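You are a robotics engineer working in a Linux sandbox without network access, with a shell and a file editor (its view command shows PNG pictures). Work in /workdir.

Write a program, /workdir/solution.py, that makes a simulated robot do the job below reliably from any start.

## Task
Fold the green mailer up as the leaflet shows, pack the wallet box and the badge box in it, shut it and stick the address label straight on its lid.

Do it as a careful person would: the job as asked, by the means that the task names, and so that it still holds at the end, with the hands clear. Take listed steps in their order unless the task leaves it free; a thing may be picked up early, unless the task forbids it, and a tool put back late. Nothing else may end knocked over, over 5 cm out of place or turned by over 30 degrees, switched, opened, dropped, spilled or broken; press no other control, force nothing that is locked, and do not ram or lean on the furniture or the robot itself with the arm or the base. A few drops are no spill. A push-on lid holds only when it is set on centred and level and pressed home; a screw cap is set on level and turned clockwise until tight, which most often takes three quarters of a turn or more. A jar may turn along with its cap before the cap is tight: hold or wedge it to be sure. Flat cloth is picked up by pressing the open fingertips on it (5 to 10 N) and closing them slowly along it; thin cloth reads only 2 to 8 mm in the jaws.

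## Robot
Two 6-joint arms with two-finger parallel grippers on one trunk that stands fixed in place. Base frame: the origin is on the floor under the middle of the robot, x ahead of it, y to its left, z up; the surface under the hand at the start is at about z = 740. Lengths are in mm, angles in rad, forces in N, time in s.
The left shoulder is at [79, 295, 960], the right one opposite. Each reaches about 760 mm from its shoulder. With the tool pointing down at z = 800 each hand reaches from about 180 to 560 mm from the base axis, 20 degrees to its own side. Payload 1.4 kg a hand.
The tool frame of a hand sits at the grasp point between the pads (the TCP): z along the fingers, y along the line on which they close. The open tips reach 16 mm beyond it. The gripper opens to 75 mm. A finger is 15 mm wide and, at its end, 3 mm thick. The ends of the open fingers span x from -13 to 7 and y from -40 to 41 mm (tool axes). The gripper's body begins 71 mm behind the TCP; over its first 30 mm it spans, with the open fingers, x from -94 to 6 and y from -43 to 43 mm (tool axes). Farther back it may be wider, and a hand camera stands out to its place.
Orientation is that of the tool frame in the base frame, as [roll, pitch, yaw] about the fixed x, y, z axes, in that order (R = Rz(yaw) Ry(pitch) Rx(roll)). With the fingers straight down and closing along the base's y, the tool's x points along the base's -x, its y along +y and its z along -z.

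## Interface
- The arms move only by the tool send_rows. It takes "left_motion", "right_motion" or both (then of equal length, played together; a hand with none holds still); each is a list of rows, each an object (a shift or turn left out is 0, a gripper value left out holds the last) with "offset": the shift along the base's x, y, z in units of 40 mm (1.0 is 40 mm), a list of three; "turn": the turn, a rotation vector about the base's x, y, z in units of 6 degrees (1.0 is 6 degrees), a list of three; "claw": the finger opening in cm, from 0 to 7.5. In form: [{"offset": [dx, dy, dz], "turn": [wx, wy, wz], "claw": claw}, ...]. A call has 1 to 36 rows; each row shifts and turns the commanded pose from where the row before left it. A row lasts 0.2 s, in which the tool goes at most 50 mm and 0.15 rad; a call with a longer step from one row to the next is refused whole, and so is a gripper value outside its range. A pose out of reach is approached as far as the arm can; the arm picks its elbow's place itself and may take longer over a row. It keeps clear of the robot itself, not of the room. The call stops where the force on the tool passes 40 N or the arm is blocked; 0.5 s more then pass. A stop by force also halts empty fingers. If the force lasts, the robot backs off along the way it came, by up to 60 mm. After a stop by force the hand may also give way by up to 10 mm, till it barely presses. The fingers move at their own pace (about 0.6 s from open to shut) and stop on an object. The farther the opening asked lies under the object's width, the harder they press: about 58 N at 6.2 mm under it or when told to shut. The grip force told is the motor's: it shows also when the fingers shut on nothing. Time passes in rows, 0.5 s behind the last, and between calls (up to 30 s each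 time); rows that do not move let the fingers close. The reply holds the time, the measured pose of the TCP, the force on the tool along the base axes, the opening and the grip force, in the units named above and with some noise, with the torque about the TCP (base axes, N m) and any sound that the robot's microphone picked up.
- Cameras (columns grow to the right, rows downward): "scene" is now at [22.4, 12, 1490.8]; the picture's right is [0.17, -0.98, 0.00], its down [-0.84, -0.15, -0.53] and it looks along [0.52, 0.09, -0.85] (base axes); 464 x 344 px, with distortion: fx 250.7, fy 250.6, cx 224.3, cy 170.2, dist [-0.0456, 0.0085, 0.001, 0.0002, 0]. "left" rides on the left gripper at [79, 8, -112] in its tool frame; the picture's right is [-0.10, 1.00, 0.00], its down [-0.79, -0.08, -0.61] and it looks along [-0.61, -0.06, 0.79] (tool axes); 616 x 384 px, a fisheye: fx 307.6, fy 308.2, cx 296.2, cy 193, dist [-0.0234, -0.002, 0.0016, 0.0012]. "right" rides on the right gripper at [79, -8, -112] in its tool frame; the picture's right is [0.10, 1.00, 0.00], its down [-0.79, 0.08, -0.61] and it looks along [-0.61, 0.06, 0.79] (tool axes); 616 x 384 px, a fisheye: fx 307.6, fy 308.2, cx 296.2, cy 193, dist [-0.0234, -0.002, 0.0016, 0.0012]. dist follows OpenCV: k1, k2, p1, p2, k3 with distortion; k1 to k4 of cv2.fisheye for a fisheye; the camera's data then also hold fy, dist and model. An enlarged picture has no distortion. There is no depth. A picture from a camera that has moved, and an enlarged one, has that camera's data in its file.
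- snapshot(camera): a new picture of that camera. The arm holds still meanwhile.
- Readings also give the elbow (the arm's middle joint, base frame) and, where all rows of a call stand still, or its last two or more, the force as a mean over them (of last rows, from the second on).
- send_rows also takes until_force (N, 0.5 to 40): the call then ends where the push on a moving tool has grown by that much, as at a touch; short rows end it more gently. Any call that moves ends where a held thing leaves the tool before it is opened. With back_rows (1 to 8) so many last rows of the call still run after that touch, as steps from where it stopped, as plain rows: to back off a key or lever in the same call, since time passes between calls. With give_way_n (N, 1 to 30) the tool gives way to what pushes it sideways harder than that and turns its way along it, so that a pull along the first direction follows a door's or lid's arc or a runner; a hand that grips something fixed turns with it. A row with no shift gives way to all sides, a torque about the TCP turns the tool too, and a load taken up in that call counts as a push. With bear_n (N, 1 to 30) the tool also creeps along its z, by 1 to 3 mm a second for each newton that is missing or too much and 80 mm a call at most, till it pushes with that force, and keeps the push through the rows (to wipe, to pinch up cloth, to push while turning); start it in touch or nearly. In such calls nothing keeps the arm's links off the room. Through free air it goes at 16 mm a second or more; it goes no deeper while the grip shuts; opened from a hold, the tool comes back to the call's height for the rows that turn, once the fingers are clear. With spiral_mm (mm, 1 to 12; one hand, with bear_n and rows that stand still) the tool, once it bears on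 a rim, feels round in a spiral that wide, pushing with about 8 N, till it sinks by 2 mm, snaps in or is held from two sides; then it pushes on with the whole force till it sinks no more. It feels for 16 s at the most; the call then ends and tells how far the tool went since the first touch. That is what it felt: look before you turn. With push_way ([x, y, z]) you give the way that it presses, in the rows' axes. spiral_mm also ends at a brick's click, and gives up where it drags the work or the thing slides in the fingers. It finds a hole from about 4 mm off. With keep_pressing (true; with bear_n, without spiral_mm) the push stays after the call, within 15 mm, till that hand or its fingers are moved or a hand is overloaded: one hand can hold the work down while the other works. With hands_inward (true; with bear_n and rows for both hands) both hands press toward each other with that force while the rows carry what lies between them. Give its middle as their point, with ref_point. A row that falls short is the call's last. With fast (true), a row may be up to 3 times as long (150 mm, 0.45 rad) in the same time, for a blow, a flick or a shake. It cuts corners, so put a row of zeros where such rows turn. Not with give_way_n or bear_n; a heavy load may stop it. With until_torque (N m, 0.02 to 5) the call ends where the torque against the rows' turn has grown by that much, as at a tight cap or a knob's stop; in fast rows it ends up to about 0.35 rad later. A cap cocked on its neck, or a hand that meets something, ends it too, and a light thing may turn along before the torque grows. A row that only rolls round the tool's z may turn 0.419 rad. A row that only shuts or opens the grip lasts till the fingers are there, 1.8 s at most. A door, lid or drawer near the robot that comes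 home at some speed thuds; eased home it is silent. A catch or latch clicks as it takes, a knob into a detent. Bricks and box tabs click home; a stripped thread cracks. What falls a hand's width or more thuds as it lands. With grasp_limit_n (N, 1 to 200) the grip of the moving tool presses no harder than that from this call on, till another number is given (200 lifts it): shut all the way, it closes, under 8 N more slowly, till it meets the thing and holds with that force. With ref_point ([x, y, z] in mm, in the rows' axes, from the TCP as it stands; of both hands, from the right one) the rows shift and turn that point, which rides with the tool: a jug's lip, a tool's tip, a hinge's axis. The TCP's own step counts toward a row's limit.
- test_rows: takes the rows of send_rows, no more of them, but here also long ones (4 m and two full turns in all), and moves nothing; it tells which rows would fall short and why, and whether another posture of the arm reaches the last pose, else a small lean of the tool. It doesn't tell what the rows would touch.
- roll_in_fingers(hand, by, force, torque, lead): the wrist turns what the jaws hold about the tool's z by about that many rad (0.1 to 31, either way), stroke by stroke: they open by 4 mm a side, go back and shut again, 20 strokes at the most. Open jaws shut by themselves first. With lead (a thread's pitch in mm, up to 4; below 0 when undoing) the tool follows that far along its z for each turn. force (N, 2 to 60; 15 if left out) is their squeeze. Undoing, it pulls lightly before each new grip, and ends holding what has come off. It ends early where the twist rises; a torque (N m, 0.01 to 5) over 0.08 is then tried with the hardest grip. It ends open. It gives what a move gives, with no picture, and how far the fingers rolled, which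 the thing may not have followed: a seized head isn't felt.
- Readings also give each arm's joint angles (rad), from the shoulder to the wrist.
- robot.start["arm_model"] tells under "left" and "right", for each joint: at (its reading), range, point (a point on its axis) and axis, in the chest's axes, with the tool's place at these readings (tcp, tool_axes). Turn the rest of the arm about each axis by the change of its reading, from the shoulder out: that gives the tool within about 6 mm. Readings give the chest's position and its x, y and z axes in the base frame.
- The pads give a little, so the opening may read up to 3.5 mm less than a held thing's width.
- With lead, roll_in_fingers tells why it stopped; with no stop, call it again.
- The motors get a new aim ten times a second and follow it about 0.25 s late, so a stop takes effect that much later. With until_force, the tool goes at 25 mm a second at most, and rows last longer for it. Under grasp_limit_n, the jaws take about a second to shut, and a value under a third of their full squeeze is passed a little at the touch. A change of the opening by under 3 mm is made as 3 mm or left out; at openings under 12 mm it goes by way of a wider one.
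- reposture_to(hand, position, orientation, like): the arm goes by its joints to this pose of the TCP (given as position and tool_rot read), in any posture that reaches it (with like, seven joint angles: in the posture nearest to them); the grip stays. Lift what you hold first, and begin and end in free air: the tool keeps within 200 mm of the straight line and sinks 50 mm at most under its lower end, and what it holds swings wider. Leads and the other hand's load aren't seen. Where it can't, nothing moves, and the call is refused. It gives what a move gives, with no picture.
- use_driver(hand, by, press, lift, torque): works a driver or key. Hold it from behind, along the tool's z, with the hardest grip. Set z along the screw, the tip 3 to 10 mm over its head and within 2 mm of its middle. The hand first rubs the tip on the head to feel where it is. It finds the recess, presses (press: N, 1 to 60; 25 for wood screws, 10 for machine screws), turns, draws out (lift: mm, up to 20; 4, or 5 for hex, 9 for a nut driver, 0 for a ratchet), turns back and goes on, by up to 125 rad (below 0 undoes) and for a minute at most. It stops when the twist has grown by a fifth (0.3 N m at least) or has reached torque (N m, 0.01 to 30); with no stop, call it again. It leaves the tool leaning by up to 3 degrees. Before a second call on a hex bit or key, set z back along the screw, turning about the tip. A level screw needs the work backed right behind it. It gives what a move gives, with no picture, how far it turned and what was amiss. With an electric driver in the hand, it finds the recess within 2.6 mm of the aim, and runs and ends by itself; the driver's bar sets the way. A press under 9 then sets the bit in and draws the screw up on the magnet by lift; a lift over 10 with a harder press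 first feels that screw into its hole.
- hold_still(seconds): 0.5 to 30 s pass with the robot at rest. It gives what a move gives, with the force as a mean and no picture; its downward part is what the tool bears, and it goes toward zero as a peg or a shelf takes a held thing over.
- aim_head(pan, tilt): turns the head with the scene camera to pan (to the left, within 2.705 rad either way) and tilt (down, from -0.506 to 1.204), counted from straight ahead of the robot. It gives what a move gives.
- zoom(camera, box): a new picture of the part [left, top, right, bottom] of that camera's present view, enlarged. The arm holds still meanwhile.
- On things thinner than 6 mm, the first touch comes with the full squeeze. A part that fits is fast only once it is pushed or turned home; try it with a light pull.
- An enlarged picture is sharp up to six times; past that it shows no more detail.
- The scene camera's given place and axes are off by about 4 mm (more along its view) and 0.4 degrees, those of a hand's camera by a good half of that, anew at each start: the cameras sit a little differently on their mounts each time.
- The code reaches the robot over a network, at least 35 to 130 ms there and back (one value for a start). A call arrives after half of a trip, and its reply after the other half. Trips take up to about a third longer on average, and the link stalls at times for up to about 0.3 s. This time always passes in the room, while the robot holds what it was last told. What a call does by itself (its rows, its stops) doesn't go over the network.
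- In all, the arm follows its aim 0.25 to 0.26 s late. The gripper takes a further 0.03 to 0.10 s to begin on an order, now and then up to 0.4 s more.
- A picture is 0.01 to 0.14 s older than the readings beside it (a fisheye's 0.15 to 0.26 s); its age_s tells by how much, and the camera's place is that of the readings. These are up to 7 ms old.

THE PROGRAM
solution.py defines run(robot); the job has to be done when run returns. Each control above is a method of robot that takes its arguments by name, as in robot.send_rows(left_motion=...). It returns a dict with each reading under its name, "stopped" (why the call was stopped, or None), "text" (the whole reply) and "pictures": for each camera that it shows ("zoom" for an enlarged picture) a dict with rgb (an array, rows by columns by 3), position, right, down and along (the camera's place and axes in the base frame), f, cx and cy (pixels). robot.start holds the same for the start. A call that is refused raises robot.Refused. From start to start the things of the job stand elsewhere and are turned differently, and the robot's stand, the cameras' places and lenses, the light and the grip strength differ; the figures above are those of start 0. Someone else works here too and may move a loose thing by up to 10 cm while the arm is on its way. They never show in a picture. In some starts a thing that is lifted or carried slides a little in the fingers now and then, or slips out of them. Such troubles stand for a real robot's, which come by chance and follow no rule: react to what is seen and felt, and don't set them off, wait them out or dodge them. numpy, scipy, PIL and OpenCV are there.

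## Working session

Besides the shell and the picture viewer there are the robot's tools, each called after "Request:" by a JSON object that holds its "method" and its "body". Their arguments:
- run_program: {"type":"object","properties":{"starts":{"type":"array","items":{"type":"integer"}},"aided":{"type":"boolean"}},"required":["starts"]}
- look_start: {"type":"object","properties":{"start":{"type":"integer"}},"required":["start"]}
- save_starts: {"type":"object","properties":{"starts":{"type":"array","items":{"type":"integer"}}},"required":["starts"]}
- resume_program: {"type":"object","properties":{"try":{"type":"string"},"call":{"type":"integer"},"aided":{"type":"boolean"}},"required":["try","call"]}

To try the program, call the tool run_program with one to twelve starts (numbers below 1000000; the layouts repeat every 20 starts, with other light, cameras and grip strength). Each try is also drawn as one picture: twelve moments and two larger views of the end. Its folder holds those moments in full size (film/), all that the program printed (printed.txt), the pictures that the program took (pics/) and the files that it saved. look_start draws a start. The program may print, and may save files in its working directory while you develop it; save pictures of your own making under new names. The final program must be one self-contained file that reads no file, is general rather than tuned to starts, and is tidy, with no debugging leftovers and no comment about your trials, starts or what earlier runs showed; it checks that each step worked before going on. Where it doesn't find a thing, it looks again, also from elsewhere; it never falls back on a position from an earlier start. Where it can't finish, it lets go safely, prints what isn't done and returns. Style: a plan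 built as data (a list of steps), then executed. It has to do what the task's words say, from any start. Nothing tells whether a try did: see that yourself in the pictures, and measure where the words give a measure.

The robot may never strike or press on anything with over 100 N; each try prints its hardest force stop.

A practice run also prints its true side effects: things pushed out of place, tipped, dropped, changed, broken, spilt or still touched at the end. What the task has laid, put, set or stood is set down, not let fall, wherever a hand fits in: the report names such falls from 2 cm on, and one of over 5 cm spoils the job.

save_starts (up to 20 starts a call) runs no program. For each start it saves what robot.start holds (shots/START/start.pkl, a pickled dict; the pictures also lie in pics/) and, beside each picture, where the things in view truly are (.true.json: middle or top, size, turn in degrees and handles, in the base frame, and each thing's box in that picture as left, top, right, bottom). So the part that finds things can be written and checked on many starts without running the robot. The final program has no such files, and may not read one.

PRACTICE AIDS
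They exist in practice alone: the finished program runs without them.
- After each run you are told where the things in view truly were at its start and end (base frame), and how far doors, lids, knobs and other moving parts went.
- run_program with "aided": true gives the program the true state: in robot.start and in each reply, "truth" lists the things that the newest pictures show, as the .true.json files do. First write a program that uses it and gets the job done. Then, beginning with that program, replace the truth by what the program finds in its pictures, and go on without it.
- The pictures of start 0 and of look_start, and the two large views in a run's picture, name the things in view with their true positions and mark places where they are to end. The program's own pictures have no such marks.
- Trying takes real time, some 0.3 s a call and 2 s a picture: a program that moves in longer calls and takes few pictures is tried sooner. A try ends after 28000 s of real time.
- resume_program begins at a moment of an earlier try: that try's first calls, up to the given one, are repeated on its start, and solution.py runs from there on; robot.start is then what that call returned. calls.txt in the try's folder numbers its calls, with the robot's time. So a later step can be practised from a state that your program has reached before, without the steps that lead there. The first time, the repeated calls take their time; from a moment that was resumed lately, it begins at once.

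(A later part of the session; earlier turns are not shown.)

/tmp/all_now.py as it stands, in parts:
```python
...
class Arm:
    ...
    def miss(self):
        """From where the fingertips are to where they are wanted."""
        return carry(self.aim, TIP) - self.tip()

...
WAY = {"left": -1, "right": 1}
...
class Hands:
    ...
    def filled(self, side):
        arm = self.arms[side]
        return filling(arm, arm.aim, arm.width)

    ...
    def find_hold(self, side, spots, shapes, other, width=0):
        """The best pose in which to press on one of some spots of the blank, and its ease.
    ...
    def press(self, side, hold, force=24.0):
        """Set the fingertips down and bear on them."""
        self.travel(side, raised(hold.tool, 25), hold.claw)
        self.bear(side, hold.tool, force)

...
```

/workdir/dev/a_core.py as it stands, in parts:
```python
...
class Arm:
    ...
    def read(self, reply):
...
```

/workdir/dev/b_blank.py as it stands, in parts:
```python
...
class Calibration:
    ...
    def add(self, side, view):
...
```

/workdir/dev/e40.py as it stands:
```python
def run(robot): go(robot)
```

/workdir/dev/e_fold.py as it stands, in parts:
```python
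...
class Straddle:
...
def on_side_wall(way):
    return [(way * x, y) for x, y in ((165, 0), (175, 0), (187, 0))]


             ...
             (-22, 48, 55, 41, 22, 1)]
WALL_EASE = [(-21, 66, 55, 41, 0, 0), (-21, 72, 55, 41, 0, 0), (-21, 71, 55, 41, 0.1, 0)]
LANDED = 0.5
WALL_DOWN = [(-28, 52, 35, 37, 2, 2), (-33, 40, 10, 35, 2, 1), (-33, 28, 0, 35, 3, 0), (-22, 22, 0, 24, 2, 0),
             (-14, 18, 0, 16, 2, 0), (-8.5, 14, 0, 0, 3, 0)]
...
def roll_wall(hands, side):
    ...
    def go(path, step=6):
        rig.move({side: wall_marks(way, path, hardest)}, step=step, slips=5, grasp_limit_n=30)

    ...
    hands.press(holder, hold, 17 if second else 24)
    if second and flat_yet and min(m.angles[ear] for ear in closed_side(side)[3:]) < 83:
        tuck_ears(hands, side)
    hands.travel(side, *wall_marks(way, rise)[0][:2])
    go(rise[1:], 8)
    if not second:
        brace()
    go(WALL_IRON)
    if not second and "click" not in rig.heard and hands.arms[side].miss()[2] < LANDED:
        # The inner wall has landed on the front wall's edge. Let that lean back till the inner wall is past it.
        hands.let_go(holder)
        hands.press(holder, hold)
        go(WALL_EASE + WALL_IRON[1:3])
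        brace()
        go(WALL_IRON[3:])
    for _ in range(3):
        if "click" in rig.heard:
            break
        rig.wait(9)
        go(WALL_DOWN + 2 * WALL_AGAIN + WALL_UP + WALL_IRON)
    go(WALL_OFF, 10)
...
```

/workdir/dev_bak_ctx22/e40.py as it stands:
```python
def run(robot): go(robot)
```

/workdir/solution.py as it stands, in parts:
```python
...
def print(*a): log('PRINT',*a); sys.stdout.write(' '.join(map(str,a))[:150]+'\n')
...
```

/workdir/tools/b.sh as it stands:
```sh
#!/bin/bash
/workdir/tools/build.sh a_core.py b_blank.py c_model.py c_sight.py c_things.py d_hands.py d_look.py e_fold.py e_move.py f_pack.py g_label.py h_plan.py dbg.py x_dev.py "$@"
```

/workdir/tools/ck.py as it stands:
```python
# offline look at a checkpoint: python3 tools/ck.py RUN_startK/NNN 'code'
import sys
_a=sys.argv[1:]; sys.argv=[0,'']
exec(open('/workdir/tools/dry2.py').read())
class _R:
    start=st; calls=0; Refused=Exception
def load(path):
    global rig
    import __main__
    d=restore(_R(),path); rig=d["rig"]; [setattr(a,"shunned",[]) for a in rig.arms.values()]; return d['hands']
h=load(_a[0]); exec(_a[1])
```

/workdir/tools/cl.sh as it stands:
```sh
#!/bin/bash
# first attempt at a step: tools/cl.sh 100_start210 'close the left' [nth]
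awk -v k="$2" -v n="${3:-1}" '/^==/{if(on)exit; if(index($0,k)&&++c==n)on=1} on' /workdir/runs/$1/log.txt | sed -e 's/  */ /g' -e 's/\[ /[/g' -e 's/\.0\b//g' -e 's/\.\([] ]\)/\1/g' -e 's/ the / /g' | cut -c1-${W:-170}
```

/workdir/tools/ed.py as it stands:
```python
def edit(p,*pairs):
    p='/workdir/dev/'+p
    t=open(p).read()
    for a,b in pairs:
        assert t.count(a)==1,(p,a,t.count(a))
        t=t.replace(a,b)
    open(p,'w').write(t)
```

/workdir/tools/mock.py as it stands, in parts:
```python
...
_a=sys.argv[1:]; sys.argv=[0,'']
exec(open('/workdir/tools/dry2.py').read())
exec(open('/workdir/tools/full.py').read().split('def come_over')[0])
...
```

```bash
cd /workdir; for d in runs/122_start*; do k=${d##*start}; echo "#### $k"; tools/cl.sh 122_start$k 'close the left' | grep -v -e need -e settl -e clear -e SEEN -e STOPPED | cut -c1-125 | head -13; done
```

```text
#### 807
== 358 close left side t0 cpu184
 DRAG to [395 10] -90
360 bear l -115,-28,3 m0,3,0 f0,0,-8 w0 FW=84 LIW=6 LLW=-3 LWT=0 M=[367,-43,742]-95 RFE=77
362 bear r 115,-28,1 m0,3,2 f-1,0,-7 w0 
363 pull l -172,-17,3 m3,-1,0 f-3,1,-3 w0 M=[387,0,741]-92
363 pull r 60,6,1 m0,-2,2 f-2,1,-6 w0 
364 follo l -172,-17,3 m3,-1,0 f-3,1,-3 w0 
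364 follo r 60,6,1 m0,-2,2 f-2,1,-6 w0 
371 bear r 31,15,1 m-6,5,6 f-2,0,-18 w0 BW=74 RLW=-0
374 go l -72,2,58 m5,-2,-2 f0,0,0 w55 BW=70 FW=76 LBE=102 LFE=101 LIW=19 LLW=-3 LOW=92 LWT=57
378 bear_ r 70,-2,48 m-3,6,5 f-1,0,-13 w21 LBE=89 LFE=89 LIW=18 LOW=90 LWT=59 M=[387,-2,741]-92 RBE=85 RLW=-0
379 go l -75,-4,30 m2,4,3 f3,2,-20 w41 LIW=31 LOW=88 LWT=98 RBE=86 RFE=78
 ! 383 ['stopped in row 4 (right hand): arm was blocked (forearm on something outside); commanded pose is now measured one']
#### 810
== 263 close left side t0 cpu140
265 bear r 30,-25,1 m-5,5,6 f-1,0,-21 w0 FW=79 LBE=75 M=[401,4,741]-92 RFE=73
268 go l -68,-4,53 m1,4,3 f0,0,0 w56 BW=69 FW=69 LBE=89 LFE=89 LIW=35 LLW=-1 LOW=88 LWT=57
271 bear_ r 74,-3,47 m-6,7,6 f-3,2,-14 w21 LIW=32 LOW=87 LWT=58 M=[402,4,741]-92 RBE=80 RFE=76 RLW=-1
272 go l -76,-6,31 m3,6,2 f4,2,-21 w40 LIW=36 LOW=89 LWT=94 RBE=79 RFE=80
276 bear r 34,-1,1 m-9,-19,6 f-1,-2,-18 w0 BW=86 FW=86 LIW=33 LWT=98 M=[403,3,741]-91 RFE=76 ROW=0
277 go l -75,-3,38 m2,3,4 f2,1,-5 w40 BW=81 FW=81 LIW=41 LOW=88 LWT=84
280 bear_ r 71,-6,55 m-4,10,-2 f-4,2,-17 w22 FW=91 LIW=39 LOW=87 LWT=87 M=[409,2,741]-88 RFE=89 RLW=-1
281 go l -73,-5,29 m0,5,4 f2,1,-19 w43 LIW=41 LWT=89 RFE=90
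 ! 283 ['stopped in row 6 (left hand): held thing left tool; commanded pose is now measured one']
286 move l -71,-16,28 m-2,16,4 f4,3,-20 w43 LIW=107 LOW=89 LWT=71 M=[408,1,741]-90 RFE=82 ROW=0
286 move r 67,2,49 m1,2,4 f-2,1,-13 w22 
286 go l -71,-16,28 m-2,16,4 f4,3,-20 w43 
#### 811
== 298 close left side t0 cpu151
300 bear r 32,-7,0 m-7,7,7 f-1,-1,-20 w0 FW=84 LBE=75 M=[384,-21,741]-95 RFE=73
303 go l -73,3,53 m5,-3,3 f0,0,0 w55 BW=68 FW=73 LBE=108 LFE=110 LIW=23 LLW=-3 LOW=95 LWT=57
307 bear_ r 73,-1,47 m-5,5,6 f-2,1,-13 w22 LBE=89 LFE=89 LOW=90 LWT=61 M=[384,-22,741]-95 RBE=79 RFE=75
308 go l -75,0,39 m2,0,-6 f6,3,-24 w40 LIW=21 LWT=70 RBE=80 RFE=76
312 bear r 31,-3,0 m-6,3,6 f-1,-1,-19 w0 BW=81 FW=92 LIW=18 LOW=89 LWT=73 M=[384,-23,741]-95 RBE=77
313 go l -75,3,43 m1,-3,-1 f2,1,-6 w39 BW=79 FW=85 LBE=90 LIW=32 LOW=88 LWT=75
318 bear_ r 70,-7,54 m-3,11,-1 f-3,2,-17 w22 LBE=92 LWT=84 M=[389,-21,741]-92 RFE=89
319 go l -76,-1,29 m3,1,4 f3,1,-19 w41 FW=91 LBE=91 LIW=39 LWT=87
 ! 321 ['stopped in row 36 (left hand): held thing left tool; commanded pose is now measured one']
 ! 323 ['heard: click']
323 move l -75,-8,30 m2,8,3 f4,2,-20 w41 LBE=89 LIW=94 LOW=89 LWT=85 M=[390,-21,741]-94 RFE=87 ROW=0
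323 move r 64,-2,52 m3,6,1 f0,2,-13 w21 
#### 812
== 270 close left side t0 cpu145
272 bear r 31,-25,-1 m-6,5,7 f-1,0,-19 w0 FW=83 LBE=78 M=[419,27,741]-89 RFE=75
275 go l -69,-10,55 m2,0,1 f0,0,0 w56 BW=75 FW=76 LBE=99 LFE=98 LIW=24 LLW=4 LOW=91 LWT=61
279 bear_ r 77,-3,46 m-10,7,7 f-3,2,-13 w22 LBE=89 LFE=89 LIW=23 LLW=2 RFE=76
 ! 280 ['stopped in row 12 (left hand): held thing left tool; commanded pose is now measured one']
281 move l -74,-15,26 m1,5,6 f2,2,-19 w40 FW=88 LIW=27 LOW=89 LWT=98 M=[420,24,741]-89 RBE=78 RFE=77
281 move r 75,-2,46 m-8,6,7 f-5,3,-15 w20 
281 go l -74,-15,26 m1,5,6 f2,2,-19 w40 
284 trave r 19,-54,49 m6,34,-18 f0,5,-9 w0 BW=86 FW=90 LLW=2 M=[423,24,741]-88 RBE=77 RFE=75
 ! 285 ['stopped in row 12 (right hand): force on tool passed its limit at 40 N (the readings are from after stop); commanded
285 bear r 10,-68,50 m0,0,0 f0,0,0 w0 BW=81 FW=85 L=-0 LBE=85 LFE=86 LIW=16 LOW=73 LWT=85 M=[427,6,741]-89
PRINT Trying to close left side: a move was stopped in row 12 (right hand): force on tool passed its limit at 40 N (the readi
287 trave l -437,-153,201 m5,12,19 f7,2,20 w0 L=-0 LFE=81 LIW=12 LOW=50 LWT=58
#### 821
== 311 close left side t0 cpu177
313 bear r 25,-26,0 m0,6,7 f-1,0,-17 w0 FW=83 LBE=75 M=[427,71,741]-84
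316 go l -74,-9,54 m6,-1,2 f0,0,0 w55 BW=69 FW=74 LBE=106 LFE=107 LIW=20 LOW=94 LWT=58 M=[428,70,741]-84
319 bear_ r 79,-1,44 m-11,5,8 f-4,1,-14 w20 LBE=89 LFE=90 LLW=-3 LOW=90 LWT=62 M=[429,70,741]-84 RFE=65
320 go l -77,-13,27 m4,3,6 f4,2,-20 w40 FW=89 LFE=89 LIW=27 LOW=89 LWT=98 RFE=66
324 bear r 32,-4,0 m-7,-16,6 f-1,-2,-15 w0 BW=90 LIW=28 LLW=-3 M=[430,69,741]-83 RBE=74 RFE=65
325 go l -76,-10,41 m2,0,0 f5,2,-6 w39 BW=78 FW=85 LBE=92 LIW=32 LOW=88 LWT=77 M=[429,69,741]-83
329 bear_ r 73,-5,54 m-5,9,-1 f-3,2,-16 w22 FW=91 LBE=89 LIW=29 LWT=85 M=[433,71,741]-81 RFE=78
330 go l -77,-13,28 m4,3,5 f4,2,-20 w40 LIW=38 LWT=90
334 go l -74,-20,22 m1,10,10 f1,1,-19 w47 LIW=67 LOW=89 LWT=84 M=[434,71,741]-81 RFE=87 ROW=0
 ! 336 ['stopped in row 5 (left hand): held thing left tool; commanded pose is now measured one']
339 move l -73,-28,25 m0,18,8 f4,3,-20 w42 LBE=88 LIW=69 LOW=87 LWT=73 M=[437,70,741]-80 RFE=76
339 move r 65,1,53 m3,3,0 f-2,2,-14 w21 
#### 826
== 285 close left side t0 cpu163
287 bear r 30,-28,0 m-5,8,7 f-2,1,-20 w0 BW=80 FW=84 LBE=78 M=[415,13,741]-91 RFE=72
290 go l -69,-11,55 m2,1,1 f0,0,0 w56 BW=75 FW=75 LBE=97 LFE=97 LIW=23 LLW=-1 LOW=90 LWT=65 M=[416,13,741]-92
293 bear_ r 75,-4,46 m-8,8,7 f-5,3,-14 w21 LBE=89 LFE=89 LIW=21 LOW=89 LWT=67 M=[416,12,741]-92 RBE=80 RFE=73 RLW=-0
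294 go l -75,-12,41 m2,2,-8 f7,5,-24 w40 LIW=20 LOW=90 LWT=71 RBE=81 RFE=74
297 trave r 14,-53,54 m11,33,-22 f-4,6,-10 w0 BW=83 FW=92 L=-0 LIW=19 LOW=89 LWT=72 M=[417,11,741]-92 RBE=79
298 bear r 12,-64,37 m13,44,-30 f-6,4,-33 w0 LWT=73
299 go l -73,-8,50 m0,-2,-9 f6,3,-8 w39 BW=82 LIW=25 LOW=90 LWT=67
304 bear_ r 74,-13,53 m-7,17,0 f-7,4,-17 w22 LWT=71 M=[422,11,741]-89 RFE=76
305 go l -74,-11,40 m1,1,-8 f8,5,-24 w40 LIW=19 LOW=90 LWT=72
309 go l -61,4,73 m-12,-14,-40 f6,6,-27 w38 LBE=87 LIW=16 LOW=81 LWT=82 M=[438,8,741]-97 RFE=78
313 go l -60,3,73 m-12,-13,-41 f6,6,-28 w39 LBE=86 LIW=20 LOW=78 LWT=81 M=[444,6,741]-101 RFE=80
317 go l -60,3,73 m-13,-13,-40 f6,6,-28 w38 LIW=23 LOW=77 LWT=79 M=[448,4,741]-104 RFE=81
#### 828
== 293 close left side t0 cpu135
295 bear r 28,14,1 m-3,6,6 f-1,1,-17 w0 FW=81 M=[403,13,741]-90 RFE=78
298 go l -76,-8,53 m8,-2,3 f0,0,0 w56 BW=69 FW=71 LBE=109 LFE=111 LIW=20 LLW=1 LOW=96 LWT=52 M=[403,12,741]-90 RFE=77
302 bear_ r 73,-4,45 m-6,8,8 f-3,1,-13 w20 LBE=90 LFE=89 LOW=90 LWT=58 M=[403,11,741]-90 RFE=76
303 go l -74,-13,37 m1,3,-4 f6,3,-24 w40 LBE=89 LOW=89 LWT=72 M=[403,10,741]-90
307 bear r 28,18,1 m-3,2,6 f0,0,-16 w0 BW=81 FW=92 LIW=18 LWT=74
308 go l -74,-13,41 m0,3,0 f4,1,-6 w39 BW=78 FW=83 LIW=32 LOW=88 LWT=72
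314 bear_ r 73,2,47 m-5,2,5 f-2,1,-14 w21 LBE=89 LIW=24 LLW=1 LWT=84 RBE=86 RFE=78
315 go l -75,-17,26 m2,7,6 f3,1,-20 w40 FW=84 LIW=33 LWT=94
319 go l -72,-23,27 m-1,13,6 f4,1,-20 w41 LIW=51 LOW=89 LWT=93 RBE=92 RFE=77 ROW=0
 ! 323 ['heard: click']
323 go l -75,-21,27 m2,11,6 f4,1,-20 w41 FW=88 LIW=84 LWT=95 M=[404,12,741]-90
324 go l -111,-11,87 m1,1,-2 f0,0,0 w58 LLW=1 M=[404,12,742]-90
#### 830
== 252 close left side t0 cpu134
 DRAG to [410 10] -90
254 bear l -115,-28,3 m0,3,0 f1,0,-9 w0 FW=83 LBE=75 LIW=9 LLW=2 RFE=76
256 bear r 116,-29,2 m-1,4,1 f-1,0,-8 w0 
257 pull l -138,-7,3 m0,4,0 f-2,2,-7 w0 M=[398,5,742]-91
257 pull r 95,4,2 m-4,7,1 f-2,2,-8 w0 
258 follo l -138,-7,3 m0,4,0 f-2,2,-7 w0 M=[398,5,741]-91
258 follo r 95,4,2 m-4,7,1 f-2,2,-8 w0 
259 follo l -139,-6,3 m1,2,0 f-2,2,-7 w0 M=[401,6,742]-91
259 follo r 92,12,2 m0,-1,1 f-2,2,-7 w0 
266 bear r 30,14,3 m-5,6,4 f-2,0,-19 w0 BW=78 M=[406,10,741]-90 RLW=-1
269 go l -73,-7,55 m5,-3,1 f0,0,0 w56 BW=70 FW=73 LBE=108 LFE=108 LIW=23 LLW=2 LOW=95 LWT=56
273 bear_ r 73,-3,48 m-5,7,5 f-3,1,-14 w20 LBE=89 LFE=89 LIW=22 LLW=-3 LOW=90 LWT=60 M=[407,7,741]-89 RBE=83 RFE=78 RLW=-1
#### 835
== 325 close left side t0 cpu160
327 bear r 30,15,2 m-5,5,5 f-2,1,-18 w0 FW=83 LBE=76 RFE=75
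330 go l -71,-10,53 m3,0,3 f0,0,0 w55 BW=71 FW=74 LBE=105 LFE=105 LIW=26 LLW=6 LOW=94 LWT=55
334 bear_ r 75,-2,47 m-7,6,5 f-5,3,-14 w21 LBE=89 LFE=89 LIW=24 LLW=4 LOW=90 LWT=59 M=[420,9,741]-90 RBE=78 RLW=-0
335 go l -77,-11,37 m4,1,-4 f8,4,-23 w40 LIW=22 LLW=3 LWT=69
339 bear r 27,18,2 m-2,2,5 f-1,0,-16 w0 BW=81 FW=92 LIW=20 LOW=89 LWT=71 M=[420,8,741]-90 RBE=77
340 go l -76,-10,42 m2,0,-1 f5,1,-7 w40 BW=79 FW=85 LBE=90 LIW=30 LWT=72
344 bear_ r 70,-10,56 m-3,14,-3 f-4,4,-16 w22 FW=91 LBE=89 LIW=25 LOW=88 LWT=83 M=[423,8,741]-87 RFE=85 RLW=-1
345 go l -76,-13,27 m3,3,6 f3,1,-18 w41 LIW=38 LWT=90
 ! 349 ['heard: click']
349 go l -76,-20,26 m3,10,7 f5,3,-20 w41 LIW=97 LOW=89 LWT=82 M=[425,8,741]-88 RFE=90 ROW=0
350 go l -108,-12,84 m-1,2,0 f-1,-1,0 w58 LIW=95 LLW=3 LWT=83
#### 836
== 304 close left side t0 cpu164
306 bear r 27,-9,0 m-2,9,7 f-2,1,-19 w0 BW=79
309 go l -71,-9,55 m3,-1,1 f0,0,0 w56 BW=73 FW=75 LBE=99 LFE=99 LIW=32 LLW=3 LOW=92 LWT=52
313 bear_ r 72,-3,48 m-5,7,5 f-4,3,-14 w21 LBE=89 LFE=89 LIW=31 LOW=90 LWT=54 M=[416,4,741]-91 RBE=82 RFE=75 RLW=-1
314 go l -76,-12,26 m3,2,7 f1,0,-18 w44 FW=91 LIW=34 LOW=88 LWT=97 RBE=81 RFE=78
 ! 318 ['stopped in row 12 (right hand): arm was blocked (forearm on something outside); commanded pose is now measured one']
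318 bear r 33,40,15 m0,0,0 f0,0,0 w0 BW=83 FW=84 LBE=86 LFE=87 LIW=30 LLW=2 LOW=76 LWT=79 M=[430,-8,741]-84 RBE=65
PRINT Trying to close left side: a move was stopped in row 12 (right hand): arm was blocked (forearm on something outside); c
320 trave l -457,-164,198 m9,10,22 f6,3,20 w0 LFE=79 RLW=-1
322 trave r 466,-144,210 m-5,12,10 f0,1,8 w0 LIW=23 LLW=2 LOW=47 LWT=57
```

```bash
cd /workdir; cat > /tmp/p3.py <<'E'
import sys; sys.path.insert(0,'/workdir/tools')
from ed import edit
edit('e_fold.py',
("LANDED = 0.5\n",""),
("hands.arms[side].miss()[2] < LANDED:","-20 < hands.arms[side].miss()[2] < -1.5:"),
("        hands.press(holder, hold)\n        go(WALL_EASE","        hands.press(holder, hands.find_hold(holder, on_side_wall(-WAY[side]), [], hands.filled(side), 66)[0])\n        go(WALL_EASE"),
("(-21, 71, 55, 41, 0.1, 0)]","(-21, 71, 55, 41, 1, 0)]"))
E
python3 /tmp/p3.py; sed -n '/^# The way of the jaws/,/^def side_walls/p' dev/e_fold.py; sed -n '/^    def go(path/,$p' dev/e_fold.py; cat tools/dry2.py | head -20; cat tools/mock.py | head -60
```

```text
# The way of the jaws that close a side. Each mark holds the inner fingertip's place (outward from the outer wall's
# crease and above the table), the hand's tilt, the opening, and the push downward and inward.
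# The fingertip doesn't slide on the card under load, so it keeps its distance from the crease that is to fold.
WALL_UNDER = [(140, 16, 50, 0, 0, 0), (127, 7, 50, 0, 0, 0), (108, 7, 50, 0, 0, 0), (104, 20, 50, 0, 0, 0),
              (97, 39, 50, 0, 0, 0), (79, 67, 48, 10, 0, 0), (48, 91, 46, 20, 0, 0.5), (4, 103, 44, 20, 0, 1),
              (50, 90, 46, 20, 0, 0)]
WALL_BEHIND = [(90, 58, 48, 20, 0, 0), (66, 40, 50, 20, 0, 0), (48, 61, 48, 30, 0, 0.5), (22, 75, 46, 44, 0, 1)]
# Pushed close above the wall's top and drawn away from it, it is this that folds, and not the inner wall.
WALL_OVER = [(-8, 77, 46, 50, 0, 2), (-18, 76, 44, 52, 1, 3.5), (-27, 73, 40, 54, 2.5, 3), (-35, 68, 35, 56, 3, 2),
             (-42, 62, 30, 58, 3.5, 0.5), (-39, 69, 33, 56, 2, 0)]
# The flat of the finger folds the wall's top as far as it goes; its spring then drives the tab down into the slot.
WALL_IRON = [(-30, 67, 45, 46, 1, 2), (-21, 61, 55, 39, 2, 2), (-21, 56, 55, 39, 6, 2), (-21, 50, 55, 39, 18, 2),
             (-22, 48, 55, 41, 22, 1)]
WALL_EASE = [(-21, 66, 55, 41, 0, 0), (-21, 72, 55, 41, 0, 0), (-21, 71, 55, 41, 1, 0)]
WALL_DOWN = [(-28, 52, 35, 37, 2, 2), (-33, 40, 10, 35, 2, 1), (-33, 28, 0, 35, 3, 0), (-22, 22, 0, 24, 2, 0),
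             (-14, 18, 0, 16, 2, 0), (-8.5, 14, 0, 0, 3, 0)]
WALL_AGAIN = [(-11, 13, 0, 14, 1, 0), (-8.5, 12, 0, 0, 3, 0)]
WALL_UP = [(-14, 13, 0, 16, 0, 0), (-25, 24, 0, 27, 0, 1), (-35, 46, 12, 38, 0, 2), (-37, 63, 32, 46, 0, 2)]
WALL_OFF = [(-22, 58, 55, 41, 0, 0), (-22, 74, 55, 58, 0, 0), (8, 105, 50, 58, 0, 0)]


def wall_marks(way, path, hardest=0):
    return [Mark(way.tool(x, z, -tilt, width or 10), width, -min(down, hardest) * UP - inward * way.out,
                 1 + 2 * bool(down), bool(width)) for x, z, tilt, width, down, inward in path]


def side_walls(side):
    def go(path, step=6):
        rig.move({side: wall_marks(way, path, hardest)}, step=step, slips=5, grasp_limit_n=30)

    def brace():
        hands.mailer = m.folded(dict(zip(walls, (90, 40, 45))))
        hands.let_go(holder)
        bear_on_ears(hands, holder, "front", "back")

    hands.draw_back(side)
    hands.press(holder, hold, 17 if second else 24)
    if second and flat_yet and min(m.angles[ear] for ear in closed_side(side)[3:]) < 83:
        tuck_ears(hands, side)
    hands.travel(side, *wall_marks(way, rise)[0][:2])
    go(rise[1:], 8)
    if not second:
        brace()
    go(WALL_IRON)
    if not second and "click" not in rig.heard and -20 < hands.arms[side].miss()[2] < -1.5:
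        # The inner wall has landed on the front wall's edge. Let that lean back till the inner wall is past it.
        hands.let_go(holder)
        hands.press(holder, hands.find_hold(holder, on_side_wall(-WAY[side]), [], hands.filled(side), 66)[0])
        go(WALL_EASE + WALL_IRON[1:3])
        brace()
        go(WALL_IRON[3:])
    for _ in range(3):
        if "click" in rig.heard:
            break
        rig.wait(9)
        go(WALL_DOWN + 2 * WALL_AGAIN + WALL_UP + WALL_IRON)
    go(WALL_OFF, 10)
    hands.mailer = hands.mailer.folded(dict(zip(walls, (55, 50, 65))))
# rehearsals without a robot: python3 tools/dry2.py 'code'
exec(open('/workdir/tools/env.py').read())
st=pickle.load(open(f'/workdir/shots/14/start.pkl','rb'))
class R:
    start=st; calls=0
rig=Rig(R()); rig.scene=None
def H(x,y,yaw=-90,ang={},things={}):
    h=Hands(rig,Mailer(flat(x,y,yaw),ang)); h.latched={n for s in SIDES if ang.get(s+' outer wall',0)>80 for n in squared(s)}; h.near=190; h.left=600; h.things=dict(things)
    for s,a in rig.arms.items(): a.aim=h.home(s); a.width=0; a.wanted=np.zeros(3)
    return h
def why(side,tool,width,solids,touched=(),other=None):
    a=rig.arms[side]; q,room=a.solve(tool); p=balls(a,tool,width); out=[(room/0.2,'J%d'%(np.minimum(q-a.limits[:,0],a.limits[:,1]-q).argmin()+1))]
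    for so in [TOP,*ROBOT,*solids]:
        c=WANTED>1.5; c[:FINGERS]&=so.name not in touched; c[-2:]&=so.name!='robot'
        g=np.where(c,(so.distance(p)-RADII-8*(so.name=='robot'))/(24 if so.name=='robot' else WANTED+1e-9),9); out.append((g.min(),f'{so.name}#{g.argmin()-FINGERS}'))
    if other is not None: out.append((((cdist(other[:,:3],p[COARSE])-other[:,3:]-SHY[COARSE]).min()-8)/16,'other'))
    z=tool[:3,2]
    return f'lean{np.degrees(np.arccos(-z[2])):.0f} az{np.degrees(np.arctan2(-z[0],z[1])):.0f} '+' '.join(f'{n}:{v:.2f}' for v,n in sorted(out)[:2])
RATE=[False]; VERB=[False]
_rate=Hands.rate
# fuzz the whole plan against a fake robot: python3 tools/mock.py layout seed
import sys
_a=sys.argv[1:]; sys.argv=[0,'']
exec(open('/workdir/tools/dry2.py').read())
exec(open('/workdir/tools/full.py').read().split('def come_over')[0])
n,seed=int(_a[0]),int(_a[1]); P=float(_a[2]) if len(_a)>2 else 0.01; rng=np.random.default_rng(seed)
def stack():
    f=sys._getframe(); out={}
    while f: out.setdefault(f.f_code.co_name,f); f=f.f_back
    return out
class Fake:
    class Refused(Exception): pass
    start=st
    def __init__(s):
        s.pose={k:pose(st[k+'_position'],Rotation.from_euler('xyz',st[k+'_tool_rot']).as_matrix()) for k in SIDES}; s.w={k:75. for k in SIDES}
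    def reply(s,text='',stopped=None):
        r={'text':text,'stopped':stopped}
        for k in SIDES: r|={k+'_position':s.pose[k][:3,3].tolist(),k+'_tool_rot':Rotation.from_matrix(s.pose[k][:3,:3]).as_euler('xyz').tolist(),k+'_width':s.w[k],k+'_joint angles':[0]*7,k+'_contact_force':[0,0,0]}
        return r
    def send_rows(s,**k):
        json.dumps(k); S=stack(); ms={d:k[d+'_motion'] for d in SIDES if d+'_motion' in k}; N=len(next(iter(ms.values()))); assert 1<=N<=36 and all(len(m)==N for m in ms.values())
        ev=rng.choice(['','stop','short','slip'],p=[1-3*P,P,P,P]); last=int(rng.integers(1,N+1)) if ev else N; who=rng.choice(list(ms))
        for d,m in ms.items():
            for i,r in enumerate(m[:last]):
                step=np.r_[np.multiply(r['offset'],40),np.radians(np.multiply(r['turn'],6))]; assert np.linalg.norm(step[:3])<=50 and np.linalg.norm(step[3:])<=.15
                if ev=='short' and i==last-1 and d==who: lack=step/2; step=step/2
                s.pose[d]=nudged(s.pose[d],step)
                if 'claw' in r:
                    assert 0<=r['claw']<=7.5+1e-9,r; s.w[d]=r['claw']*10
                    if 'crease' in S and 'way' in S['crease'].f_locals: s.w[d]=max(s.w[d],S['crease'].f_locals['way'].reach+1) if 'travel' not in S else s.w[d]
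                    if 'carry_box' in S and 'travel' not in S: s.w[d]=max(s.w[d],S['carry_box'].f_locals['width'])
        if ev=='stop': return s.reply('',f'stopped in row {last} ({who} hand): force')
        if ev=='slip': return s.reply('',f'stopped in row {last} ({who} hand): the held thing left the tool')
        if ev=='short': return s.reply(f"{who} hand out of reach, approached as far as the arm can: row {last} (row {last}: the arm would meet the robot's body; short by {np.linalg.norm(lack[:3]):.1f} mm and {np.linalg.norm(lack[3:]):.3f} rad)")
        return s.reply('a click' if 'roll_wall' in S and S['roll_wall'].f_lineno and 'go' in S and len(S["go"].f_locals["path"] or ())>15 and rng.random()<.5 else '')
    def hold_still(s,seconds): return s.reply()
    def aim_head(s,**k): return s.reply()
    def reposture_to(s,**k): json.dumps(k); return s.reply()
l=LAY[n]; L,F=feeder(n)
def find_blank(h):
    h.things={'feeder':F,'label':block('label',L,np.add(LABEL,(10,10,4)),low=-6),'leaflet':block('leaflet',flat(max(NEAR[n]+450,l[3]+297+60),l[4],-90),(430,120,290))}
    for k,p in zip(GOODS,(l[6:8],l[8:10])): h.things[k]=block(k,flat(*p,rng.uniform(0,180)),GOODS[k])
    h.mailer=Mailer(flat(*l[3:6])); h.near=NEAR[n]; h.left=LEFT[n]; h.label=L; h.rig.scene=None
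nothing=lambda *a,**k:None
calibrate=find_label=find_boxes=look_at_lid=nothing
def come_over(h,n,tool,claw): h.travel('left',tool,claw); return np.eye(4)
def aim_label(h,pinch,pitch): return h.mailer.place@ON_LID
def close_look(h,v,solid,*a): return solid.frame
def look_for_box(h,name):
    if stack()['attempt'].f_locals.get('through',True): h.floor+=18; del h.things[name]
def look(h,before=None,unsure=()):
    a=dict(h.mailer.angles)
    if before is not None:
        S=stack()['attempt'].f_locals
        if S.get('through',True) and 'close' not in S['step'].what: a|=AFTER.get(S['step'].what,{})
    h.mailer=Mailer(h.mailer.place,{k:np.float64(v) for k,v in a.items()})
VERB[0]=False
_miss=Arm.miss
Arm.miss=lambda a:_miss(a)*(0 if sys._getframe(1).f_code.co_name in('tuck_lid','fold_tab') and rng.random()<.7 else 1)
def look_at_lid(h):
```

```bash
cd /tmp; for c in 122_start826/285 122_start812/270 122_start836/304; do (python3 /workdir/tools/ck.py $c '
Arm.miss=lambda a:np.array([0,0,-5.])
_f=Hands.find_hold
def f(s,*a):
    r=_f(s,*a); sys.stdout.write("hold %s %s %.2f\n"%(a[0],carry(inv(s.mailer.place),carry(r[0].tool,TIP)).round(),r[1])); return r
Hands.find_hold=f
sys.stdout.write("room %s\n"%Rehearsal(h,h.mailer.place).room_for(close_side,"left"))' 2>&1 | tail -3) & done; wait; cd /workdir; cp -r dev dev_bak_ctx23; tools/build.sh a_core.py b_blank.py c_model.py c_sight.py c_things.py d_hands.py d_look.py e_fold.py e_move.py f_pack.py g_label.py h_plan.py; wc solution.py; awk 'length>120' solution.py; python3 -m pyflakes solution.py; head -30 solution.py; grep -n -E "open\(|log\(|truth|pickle|TODO" solution.py
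```

```text
hold right [ 25. -20.   7.] 0.60
hold right [25.  0.  7.] 0.60
room 0.6206836700439453
hold right [25.  0.  7.] 0.64
hold right [25.  0.  7.] 0.65
room 0.5580477714538574
hold right [ 25. -20.   7.] 0.50
hold right [25. -0.  7.] 0.65
room 0.4886205991109212
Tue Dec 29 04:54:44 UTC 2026
  2698  17678 138753 solution.py
"""Fold the green mailer, pack the wallet box and the badge box in it, shut it and label its lid.

make_plan lists the steps, and execute works them off: it looks after each try, and repeats what isn't done.
Lengths are in mm and forces in N. A pose is a 4 x 4 matrix in the base frame, unless another frame is named."""

import copy
import re
from functools import partial
from itertools import product
from typing import NamedTuple

import cv2
import numpy as np
from scipy.sparse.csgraph import dijkstra
from scipy.spatial.distance import cdist
from scipy.spatial.transform import Rotation

SIDES = ("left", "right")
TABLE = 740.0
UP = np.array([0.0, 0.0, 1.0])
TIP = np.array([1.5, 0.0, 16.0])


class Trouble(Exception):
    """A step could not be done or did not work."""


# ---------------------------------------------------------------- poses

def unit(v):
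901:        cool, light = np.log(ratio[..., 2] / ratio[..., 0]), ratio.mean(-1)
python3.13: No module named pyflakes
```

```bash
cd /tmp; (timeout 400 python3 /workdir/tools/mock.py 3 1 0.005 2>&1 | tail -4) & (timeout 400 python3 /workdir/tools/mock.py 8 2 0.01 2>&1 | tail -4) & wait
```

```text
  File "/workdir/tools/mock.py", line 62, in <module>
    _log=log
         ^^^
NameError: name 'log' is not defined
  File "/workdir/tools/mock.py", line 62, in <module>
    _log=log
         ^^^
NameError: name 'log' is not defined
```

```bash
cd /workdir; cat tools/env.py | head; tools/b.sh e40.py; cd /tmp; for c in 122_start826/285 122_start812/270 122_start836/304; do (python3 /workdir/tools/ck.py $c '
Arm.miss=lambda a:np.array([0,0,-5.])
_f=Hands.find_hold
def f(s,*a):
    r=_f(s,*a); sys.stdout.write("hold %s %s %.2f\n"%(a[0],carry(inv(s.mailer.place),carry(r[0].tool,TIP)).round(),r[1])); return r
Hands.find_hold=f
sys.stdout.write("room %s\n"%Rehearsal(h,h.mailer.place).room_for(close_side,"left"))' 2>&1 | tail -3) & done; wait;  (timeout 500 python3 /workdir/tools/mock.py 3 1 0.005 2>&1 | tail -4) & (timeout 500 python3 /workdir/tools/mock.py 8 2 0.01 2>&1 | tail -4) & wait
```

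```text
import os,sys,pickle,json,time
_cwd=os.getcwd(); os.chdir('/tmp')
exec(open('/workdir/solution.py').read())
os.chdir(_cwd)
def loadview(f):
    v=View.__new__(View); v.__dict__.update(pickle.load(open(f,'rb'))); return v
def picview(f):
    d=json.load(open(f.replace('.png','.json'))); d['rgb']=cv2.imread(f)[:,:,::-1].copy(); return View(d)
import builtins; print=builtins.print
hold right [25.  0.  7.] 0.65
hold right [165.   0.   3.] 1.50
room 0.5580477714538574
hold right [25.  0.  7.] 0.60
hold right [165.   0.   3.] 1.50
room 0.6206836700439453
hold right [25. -0.  7.] 0.65
hold right [165.   0.   3.] 1.50
room 0.4886205991109212
== 469 press the lid home t0 cpu136
== 474 lay the label on the lid t0 cpu136
== 485 smooth the label down t0 cpu139
DONE
== 445 lay the label on the lid t0 cpu128
== 456 smooth the label down t0 cpu130
  DRAG to [410.  10.] -90
DONE
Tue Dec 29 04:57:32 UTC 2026
```

```bash
cd /workdir; cat > tools/final.sh <<'E'
#!/bin/bash
/workdir/tools/build.sh a_core.py b_blank.py c_model.py c_sight.py c_things.py d_hands.py d_look.py e_fold.py e_move.py f_pack.py g_label.py h_plan.py
E
chmod +x tools/final.sh; tools/final.sh; cd /tmp; python3 - <<'E'
import ast,builtins
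src=open('/workdir/solution.py').read(); t=ast.parse(src)
g={}; exec(src,g)
defined=set(g)|set(dir(builtins))
loc=set()
for n in ast.walk(t):
    if isinstance(n,ast.Name) and isinstance(n.ctx,ast.Store): loc.add(n.id)
    if isinstance(n,ast.arg): loc.add(n.arg)
    if isinstance(n,(ast.FunctionDef,ast.ClassDef)): loc.add(n.name)
    if isinstance(n,ast.ExceptHandler) and n.name: loc.add(n.name)
print('undefined',{n.id for n in ast.walk(t) if isinstance(n,ast.Name) and n.id not in defined|loc})
print(len(g['make_plan']()))
E
cp /workdir/solution.py /workdir/tools/clean_v1.py; md5sum /workdir/solution.py
```

```text
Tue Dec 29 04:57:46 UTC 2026
undefined set()
11
f085f2c1f1e65c8ce878a255fc7a95d5  /workdir/solution.py
```

Request:
{"method": "run_program", "body": {"starts": [900,901,902,903,904,905,906,907,908,909,910,911]}}

```text
start 900: the program ran to its end; ended at 2313 s after 610 calls; force stops 0; side effects: none; picture: runs/123_start900/film.png
truly, at the start (base frame, mm): green mailer middle [420.0, 78.0, 741.0], turned -69.0 degrees; wallet box middle [583.0, 266.0, 751.0], turned -171.0 degrees; green mailer inside top [424.0, 80.0, 743.0], turned -69.0 degrees; badge box middle [429.0, 450.0, 748.0], turned -175.0 degrees; address label middle [433.0, -249.0, 815.0], turned -88.0 degrees; green mailer right front ear middle [382.0, -46.0, 741.0], turned to -0.0 degrees (shut 90.0, open 0.0); green mailer front wall middle [345.0, 49.0, 741.0], turned to 0.0 degrees (shut 90.0, open 0.0); green mailer right outer wall middle [460.0, -27.0, 741.0], turned to -0.0 degrees (shut 90.0, open 0.0); green mailer left inner wall middle [356.0, 244.0, 741.0], turned to -0.0 degrees (shut 90.0, open 0.0); green mailer right wall top middle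 [472.0, -58.0, 741.0], turned to -0.0 degrees (shut 90.0, open 0.0); green mailer right inner wall middle [484.0, -88.0, 741.0], turned to -0.0 degrees (shut 90.0, open 0.0); green mailer left wall top middle [367.0, 214.0, 741.0], turned to -0.0 degrees (shut 90.0, open 0.0); green mailer left outer wall middle [379.0, 184.0, 741.0], turned to 0.0 degrees (shut 90.0, open 0.0); label feeder middle [473.0, -247.0, 777.0], turned -88.0 degrees; green mailer left front ear middle [309.0, 145.0, 741.0], turned to -0.0 degrees (shut 90.0, open 0.0); green mailer left back ear middle [457.0, 202.0, 741.0], turned to 0.0 degrees (shut 90.0, open 0.0)
truly, at the end (base frame, mm): address label middle [413.0, -26.0, 800.0], turned -96.0 degrees; label feeder middle [473.0, -247.0, 777.0], turned -88.0 degrees; hanger bar middle [475.0, -696.0, 746.0], turned 180.0 degrees; green mailer right wall top middle [405.0, -86.0, 801.0], turned to 90.1 degrees (shut 90.0, open 0.0); green mailer left wall top middle [425.0, 73.0, 800.0], turned to 93.4 degrees (shut 90.0, open 0.0); green mailer right outer wall middle [404.0, -89.0, 771.0], turned to 89.5 degrees (shut 90.0, open 0.0)
truly, parts that move: green mailer right front ear turns from 90 (shut) to 0 (open) degrees: -0 at the start, -19.8 to 148.6 on the way, 89.4 at the end; green mailer front wall turns from 90 (shut) to 0 (open) degrees: 0 at the start, 0 to 139.7 on the way, 89.3 at the end; green mailer right outer wall turns from 90 (shut) to 0 (open) degrees: -0 at the start, -1.6 to 90.4 on the way, 89.5 at the end; green mailer left inner wall turns from 90 (shut) to 0 (open) degrees: -0 at the start, -0.5 to 106.3 on the way, 85.9 at the end; green mailer right wall top turns from 90 (shut) to 0 (open) degrees: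 -0 at the start, -0.5 to 98.1 on the way, 90.1 at the end; green mailer right inner wall turns from 90 (shut) to 0 (open) degrees: -0 at the start, -0 to 99.8 on the way, 89.2 at the end; green mailer left wall top turns from 90 (shut) to 0 (open) degrees: -0 at the start, -1.9 to 97.9 on the way, 93.4 at the end; green mailer left outer wall turns from 90 (shut) to 0 (open) degrees: 0 at the start, -0.6 to 90.5 on the way, 89.5 at the end
The mailer is packed, shut and labelled.

start 901: the program ran to its end; ended at 2260 s after 560 calls; force stops 0; side effects: none; picture: runs/123_start901/film.png
truly, at the start (base frame, mm): green mailer middle [314.0, 115.0, 741.0], turned -77.0 degrees; wallet box middle [412.0, 325.0, 749.0], turned 123.0 degrees; green mailer inside top [318.0, 116.0, 743.0], turned -77.0 degrees; badge box middle [558.0, 371.0, 748.0], turned -84.0 degrees; address label middle [452.0, -255.0, 815.0], turned -61.0 degrees; green mailer right front ear middle [261.0, -3.0, 741.0], turned to -0.0 degrees (shut 90.0, open 0.0); green mailer left inner wall middle [273.0, 288.0, 741.0], turned to -0.0 degrees (shut 90.0, open 0.0); green mailer right outer wall middle [340.0, 5.0, 741.0], turned to -0.0 degrees (shut 90.0, open 0.0); green mailer left wall top middle [280.0, 257.0, 741.0], turned to -0.0 degrees (shut 90.0, open 0.0); green mailer right wall top middle [348.0, -27.0, 741.0], turned to -0.0 degrees (shut 90.0, open 0.0); green mailer left back ear middle [368.0, 233.0, 741.0], turned to 0.0 degrees (shut 90.0, open 0.0); green mailer left outer wall middle [288.0, 225.0, 741.0], turned to -0.0 degrees (shut 90.0, open 0.0); green mailer front wall middle [236.0, 97.0, 741.0], turned to 0.0 degrees (shut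 90.0, open 0.0); green mailer right inner wall middle [356.0, -58.0, 741.0], turned to -0.0 degrees (shut 90.0, open 0.0); green mailer left lid wing middle [449.0, 244.0, 741.0], turned to 0.0 degrees (shut 90.0, open 0.0); green mailer right back ear middle [415.0, 34.0, 741.0], turned to 0.0 degrees (shut 90.0, open 0.0)
truly, at the end (base frame, mm): green mailer middle [354.0, -83.0, 741.0], turned -99.0 degrees; wallet box middle [410.0, 392.0, 749.0], turned 123.0 degrees; green mailer inside top [358.0, -84.0, 743.0], turned -99.0 degrees; badge box middle [499.0, 465.0, 748.0], turned -84.0 degrees; address label middle [452.0, -255.0, 815.0], turned -61.0 degrees; green mailer right inner wall middle [327.0, -259.0, 743.0], turned to 0.1 degrees (shut 90.0, open 0.0); green mailer right wall top middle [332.0, -227.0, 742.0], turned to 0.5 degrees (shut 90.0, open 0.0); green mailer right lid wing middle [419.0, -188.0, 847.0], turned to -0.3 degrees (shut 90.0, open 0.0); green mailer right outer wall middle [337.0, -195.0, 742.0], turned to 0.8 degrees (shut 90.0, open 0.0); green mailer right front ear middle [309.0, -162.0, 772.0], turned to 77.7 degrees (shut 90.0, open 0.0); hanger bar middle [375.0, -696.0, 746.0], turned 180.0 degrees; green mailer right back ear middle [378.0, -172.0, 774.0], turned to 78.7 degrees (shut 90.0, open 0.0); label feeder middle [487.0, -235.0, 777.0], turned -61.0 degrees; green mailer tuck flap middle [453.0, -99.0, 919.0], turned to 0.2 degrees (shut 90.0, open 0.0); green mailer lid middle [433.0, -96.0, 847.0], turned to -0.9 degrees (shut 90.0, open 0.0); green mailer front wall middle [301.0, -75.0, 771.0], turned to 84.5 degrees (shut 90.0, open 0.0)
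truly, parts that move: green mailer right front ear turns from 90 (shut) to 0 (open) degrees: -0 at the start, -19.8 to 131.5 on the way, 77.7 at the end; green mailer left inner wall turns from 90 (shut) to 0 (open) degrees: -0 at the start, -0.4 to 154 on the way, 92.8 at the end; green mailer right outer wall turns from 90 (shut) to 0 (open) degrees: -0 at the start, -4.1 to 1.6 on the way, 0.8 at the end; green mailer left wall top turns from 90 (shut) to 0 (open) degrees: -0 at the start, -8.5 to 70.3 on the way, 20.1 at the end; green mailer right wall top turns from 90 (shut) to 0 (open) degrees: -0 at the start, -0.4 to 1.8 on the way, 0.5 at the end; green mailer left back ear turns from 90 (shut) to 0 (open) degrees: 0 at the start, 0 to 150.9 on the way, 89.2 at the end; green mailer left outer wall turns from 90 (shut) to 0 (open) degrees: -0 at the start, -0.9 to 96.9 on the way, 0.4 at the end; green mailer front wall turns from 90 (shut) to 0 (open) degrees: 0 at the start, 0 to 141.3 on the way, 84.5 at the end
Stopped, as 4 tries to close the left side have failed. Not done: crease the left inner wall; tip the back wall upright; tip the front wall upright; close the left side; crease the right inner wall; close the right side; pack the wallet box; pack the badge box; fold the flap; fold the flap; fold the left wing; fold the right wing; bend the lid down; fold the flap again; tuck the flap in; press the lid home; lay the label on the lid; smooth the label down; bend the lid down; fold the flap again; tuck the flap in; press the lid home.

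start 902: the program ran to its end; ended at 2386 s after 672 calls; force stops 0; side effects: none; picture: runs/123_start902/film.png
truly, at the start (base frame, mm): green mailer middle [255.0, -146.0, 741.0], turned -81.0 degrees; wallet box middle [357.0, 123.0, 749.0], turned 59.0 degrees; green mailer inside top [259.0, -146.0, 743.0], turned -81.0 degrees; badge box middle [496.0, 209.0, 748.0], turned -73.0 degrees; address label middle [243.0, -499.0, 815.0], turned -51.0 degrees; green mailer right outer wall middle [273.0, -258.0, 741.0], turned to -0.0 degrees (shut 90.0, open 0.0); green mailer right wall top middle [278.0, -290.0, 741.0], turned to -0.0 degrees (shut 90.0, open 0.0); green mailer left inner wall middle [226.0, 29.0, 741.0], turned to -0.0 degrees (shut 90.0, open 0.0); green mailer left wall top middle [231.0, -2.0, 741.0], turned to -0.0 degrees (shut 90.0, open 0.0); green mailer right back ear middle [350.0, -234.0, 741.0], turned to 0.0 degrees (shut 90.0, open 0.0); green mailer right inner wall middle [283.0, -322.0, 741.0], turned to -0.0 degrees (shut 90.0, open 0.0); green mailer left back ear middle [317.0, -32.0, 741.0], turned to 0.0 degrees (shut 90.0, open 0.0); green mailer left outer wall middle [236.0, -35.0, 741.0], turned to -0.0 degrees (shut 90.0, open 0.0); green mailer right front ear middle [193.0, -260.0, 741.0], turned to -0.0 degrees (shut 90.0, open 0.0); green mailer back wall middle [335.0, -133.0, 741.0], turned to -0.0 degrees (shut 90.0, open 0.0); green mailer left lid wing middle [398.0, -28.0, 741.0], turned to 0.0 degrees (shut 90.0, open 0.0)
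truly, at the end (base frame, mm): address label middle [446.0, 31.0, 800.0], turned -80.0 degrees; label feeder middle [274.0, -473.0, 777.0], turned -51.0 degrees; green mailer left wall top middle [432.0, 130.0, 800.0], turned to 94.1 degrees (shut 90.0, open 0.0); green mailer left outer wall middle [431.0, 133.0, 771.0], turned to 89.6 degrees (shut 90.0, open 0.0); green mailer left inner wall middle [432.0, 126.0, 771.0], turned to 85.2 degrees (shut 90.0, open 0.0); green mailer left lid wing middle [435.0, 120.0, 777.0], turned to 95.7 degrees (shut 90.0, open 0.0)
truly, parts that move: green mailer right outer wall turns from 90 (shut) to 0 (open) degrees: -0 at the start, -4.4 to 90.4 on the way, 89.6 at the end; green mailer right wall top turns from 90 (shut) to 0 (open) degrees: -0 at the start, -0.5 to 98.4 on the way, 94.1 at the end; green mailer left inner wall turns from 90 (shut) to 0 (open) degrees: -0 at the start, -0.3 to 98.6 on the way, 85.2 at the end; green mailer left wall top turns from 90 (shut) to 0 (open) degrees: -0 at the start, -0.5 to 98.1 on the way, 94.1 at the end; green mailer right back ear turns from 90 (shut) to 0 (open) degrees: 0 at the start, -4.3 to 145 on the way, 89.5 at the end; green mailer right inner wall turns from 90 (shut) to 0 (open) degrees: -0 at the start, -0 to 98.7 on the way, 85.2 at the end; green mailer left back ear turns from 90 (shut) to 0 (open) degrees: 0 at the start, -4.3 to 132.9 on the way, 89.5 at the end; green mailer left outer wall turns from 90 (shut) to 0 (open) degrees: -0 at the start, -3.2 to 90.4 on the way, 89.6 at the end
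The mailer is packed, shut and labelled.

start 903: the program ran to its end; ended at 2367 s after 685 calls; force stops 1, the hardest at 40 N; side effects: none; picture: runs/123_start903/film.png
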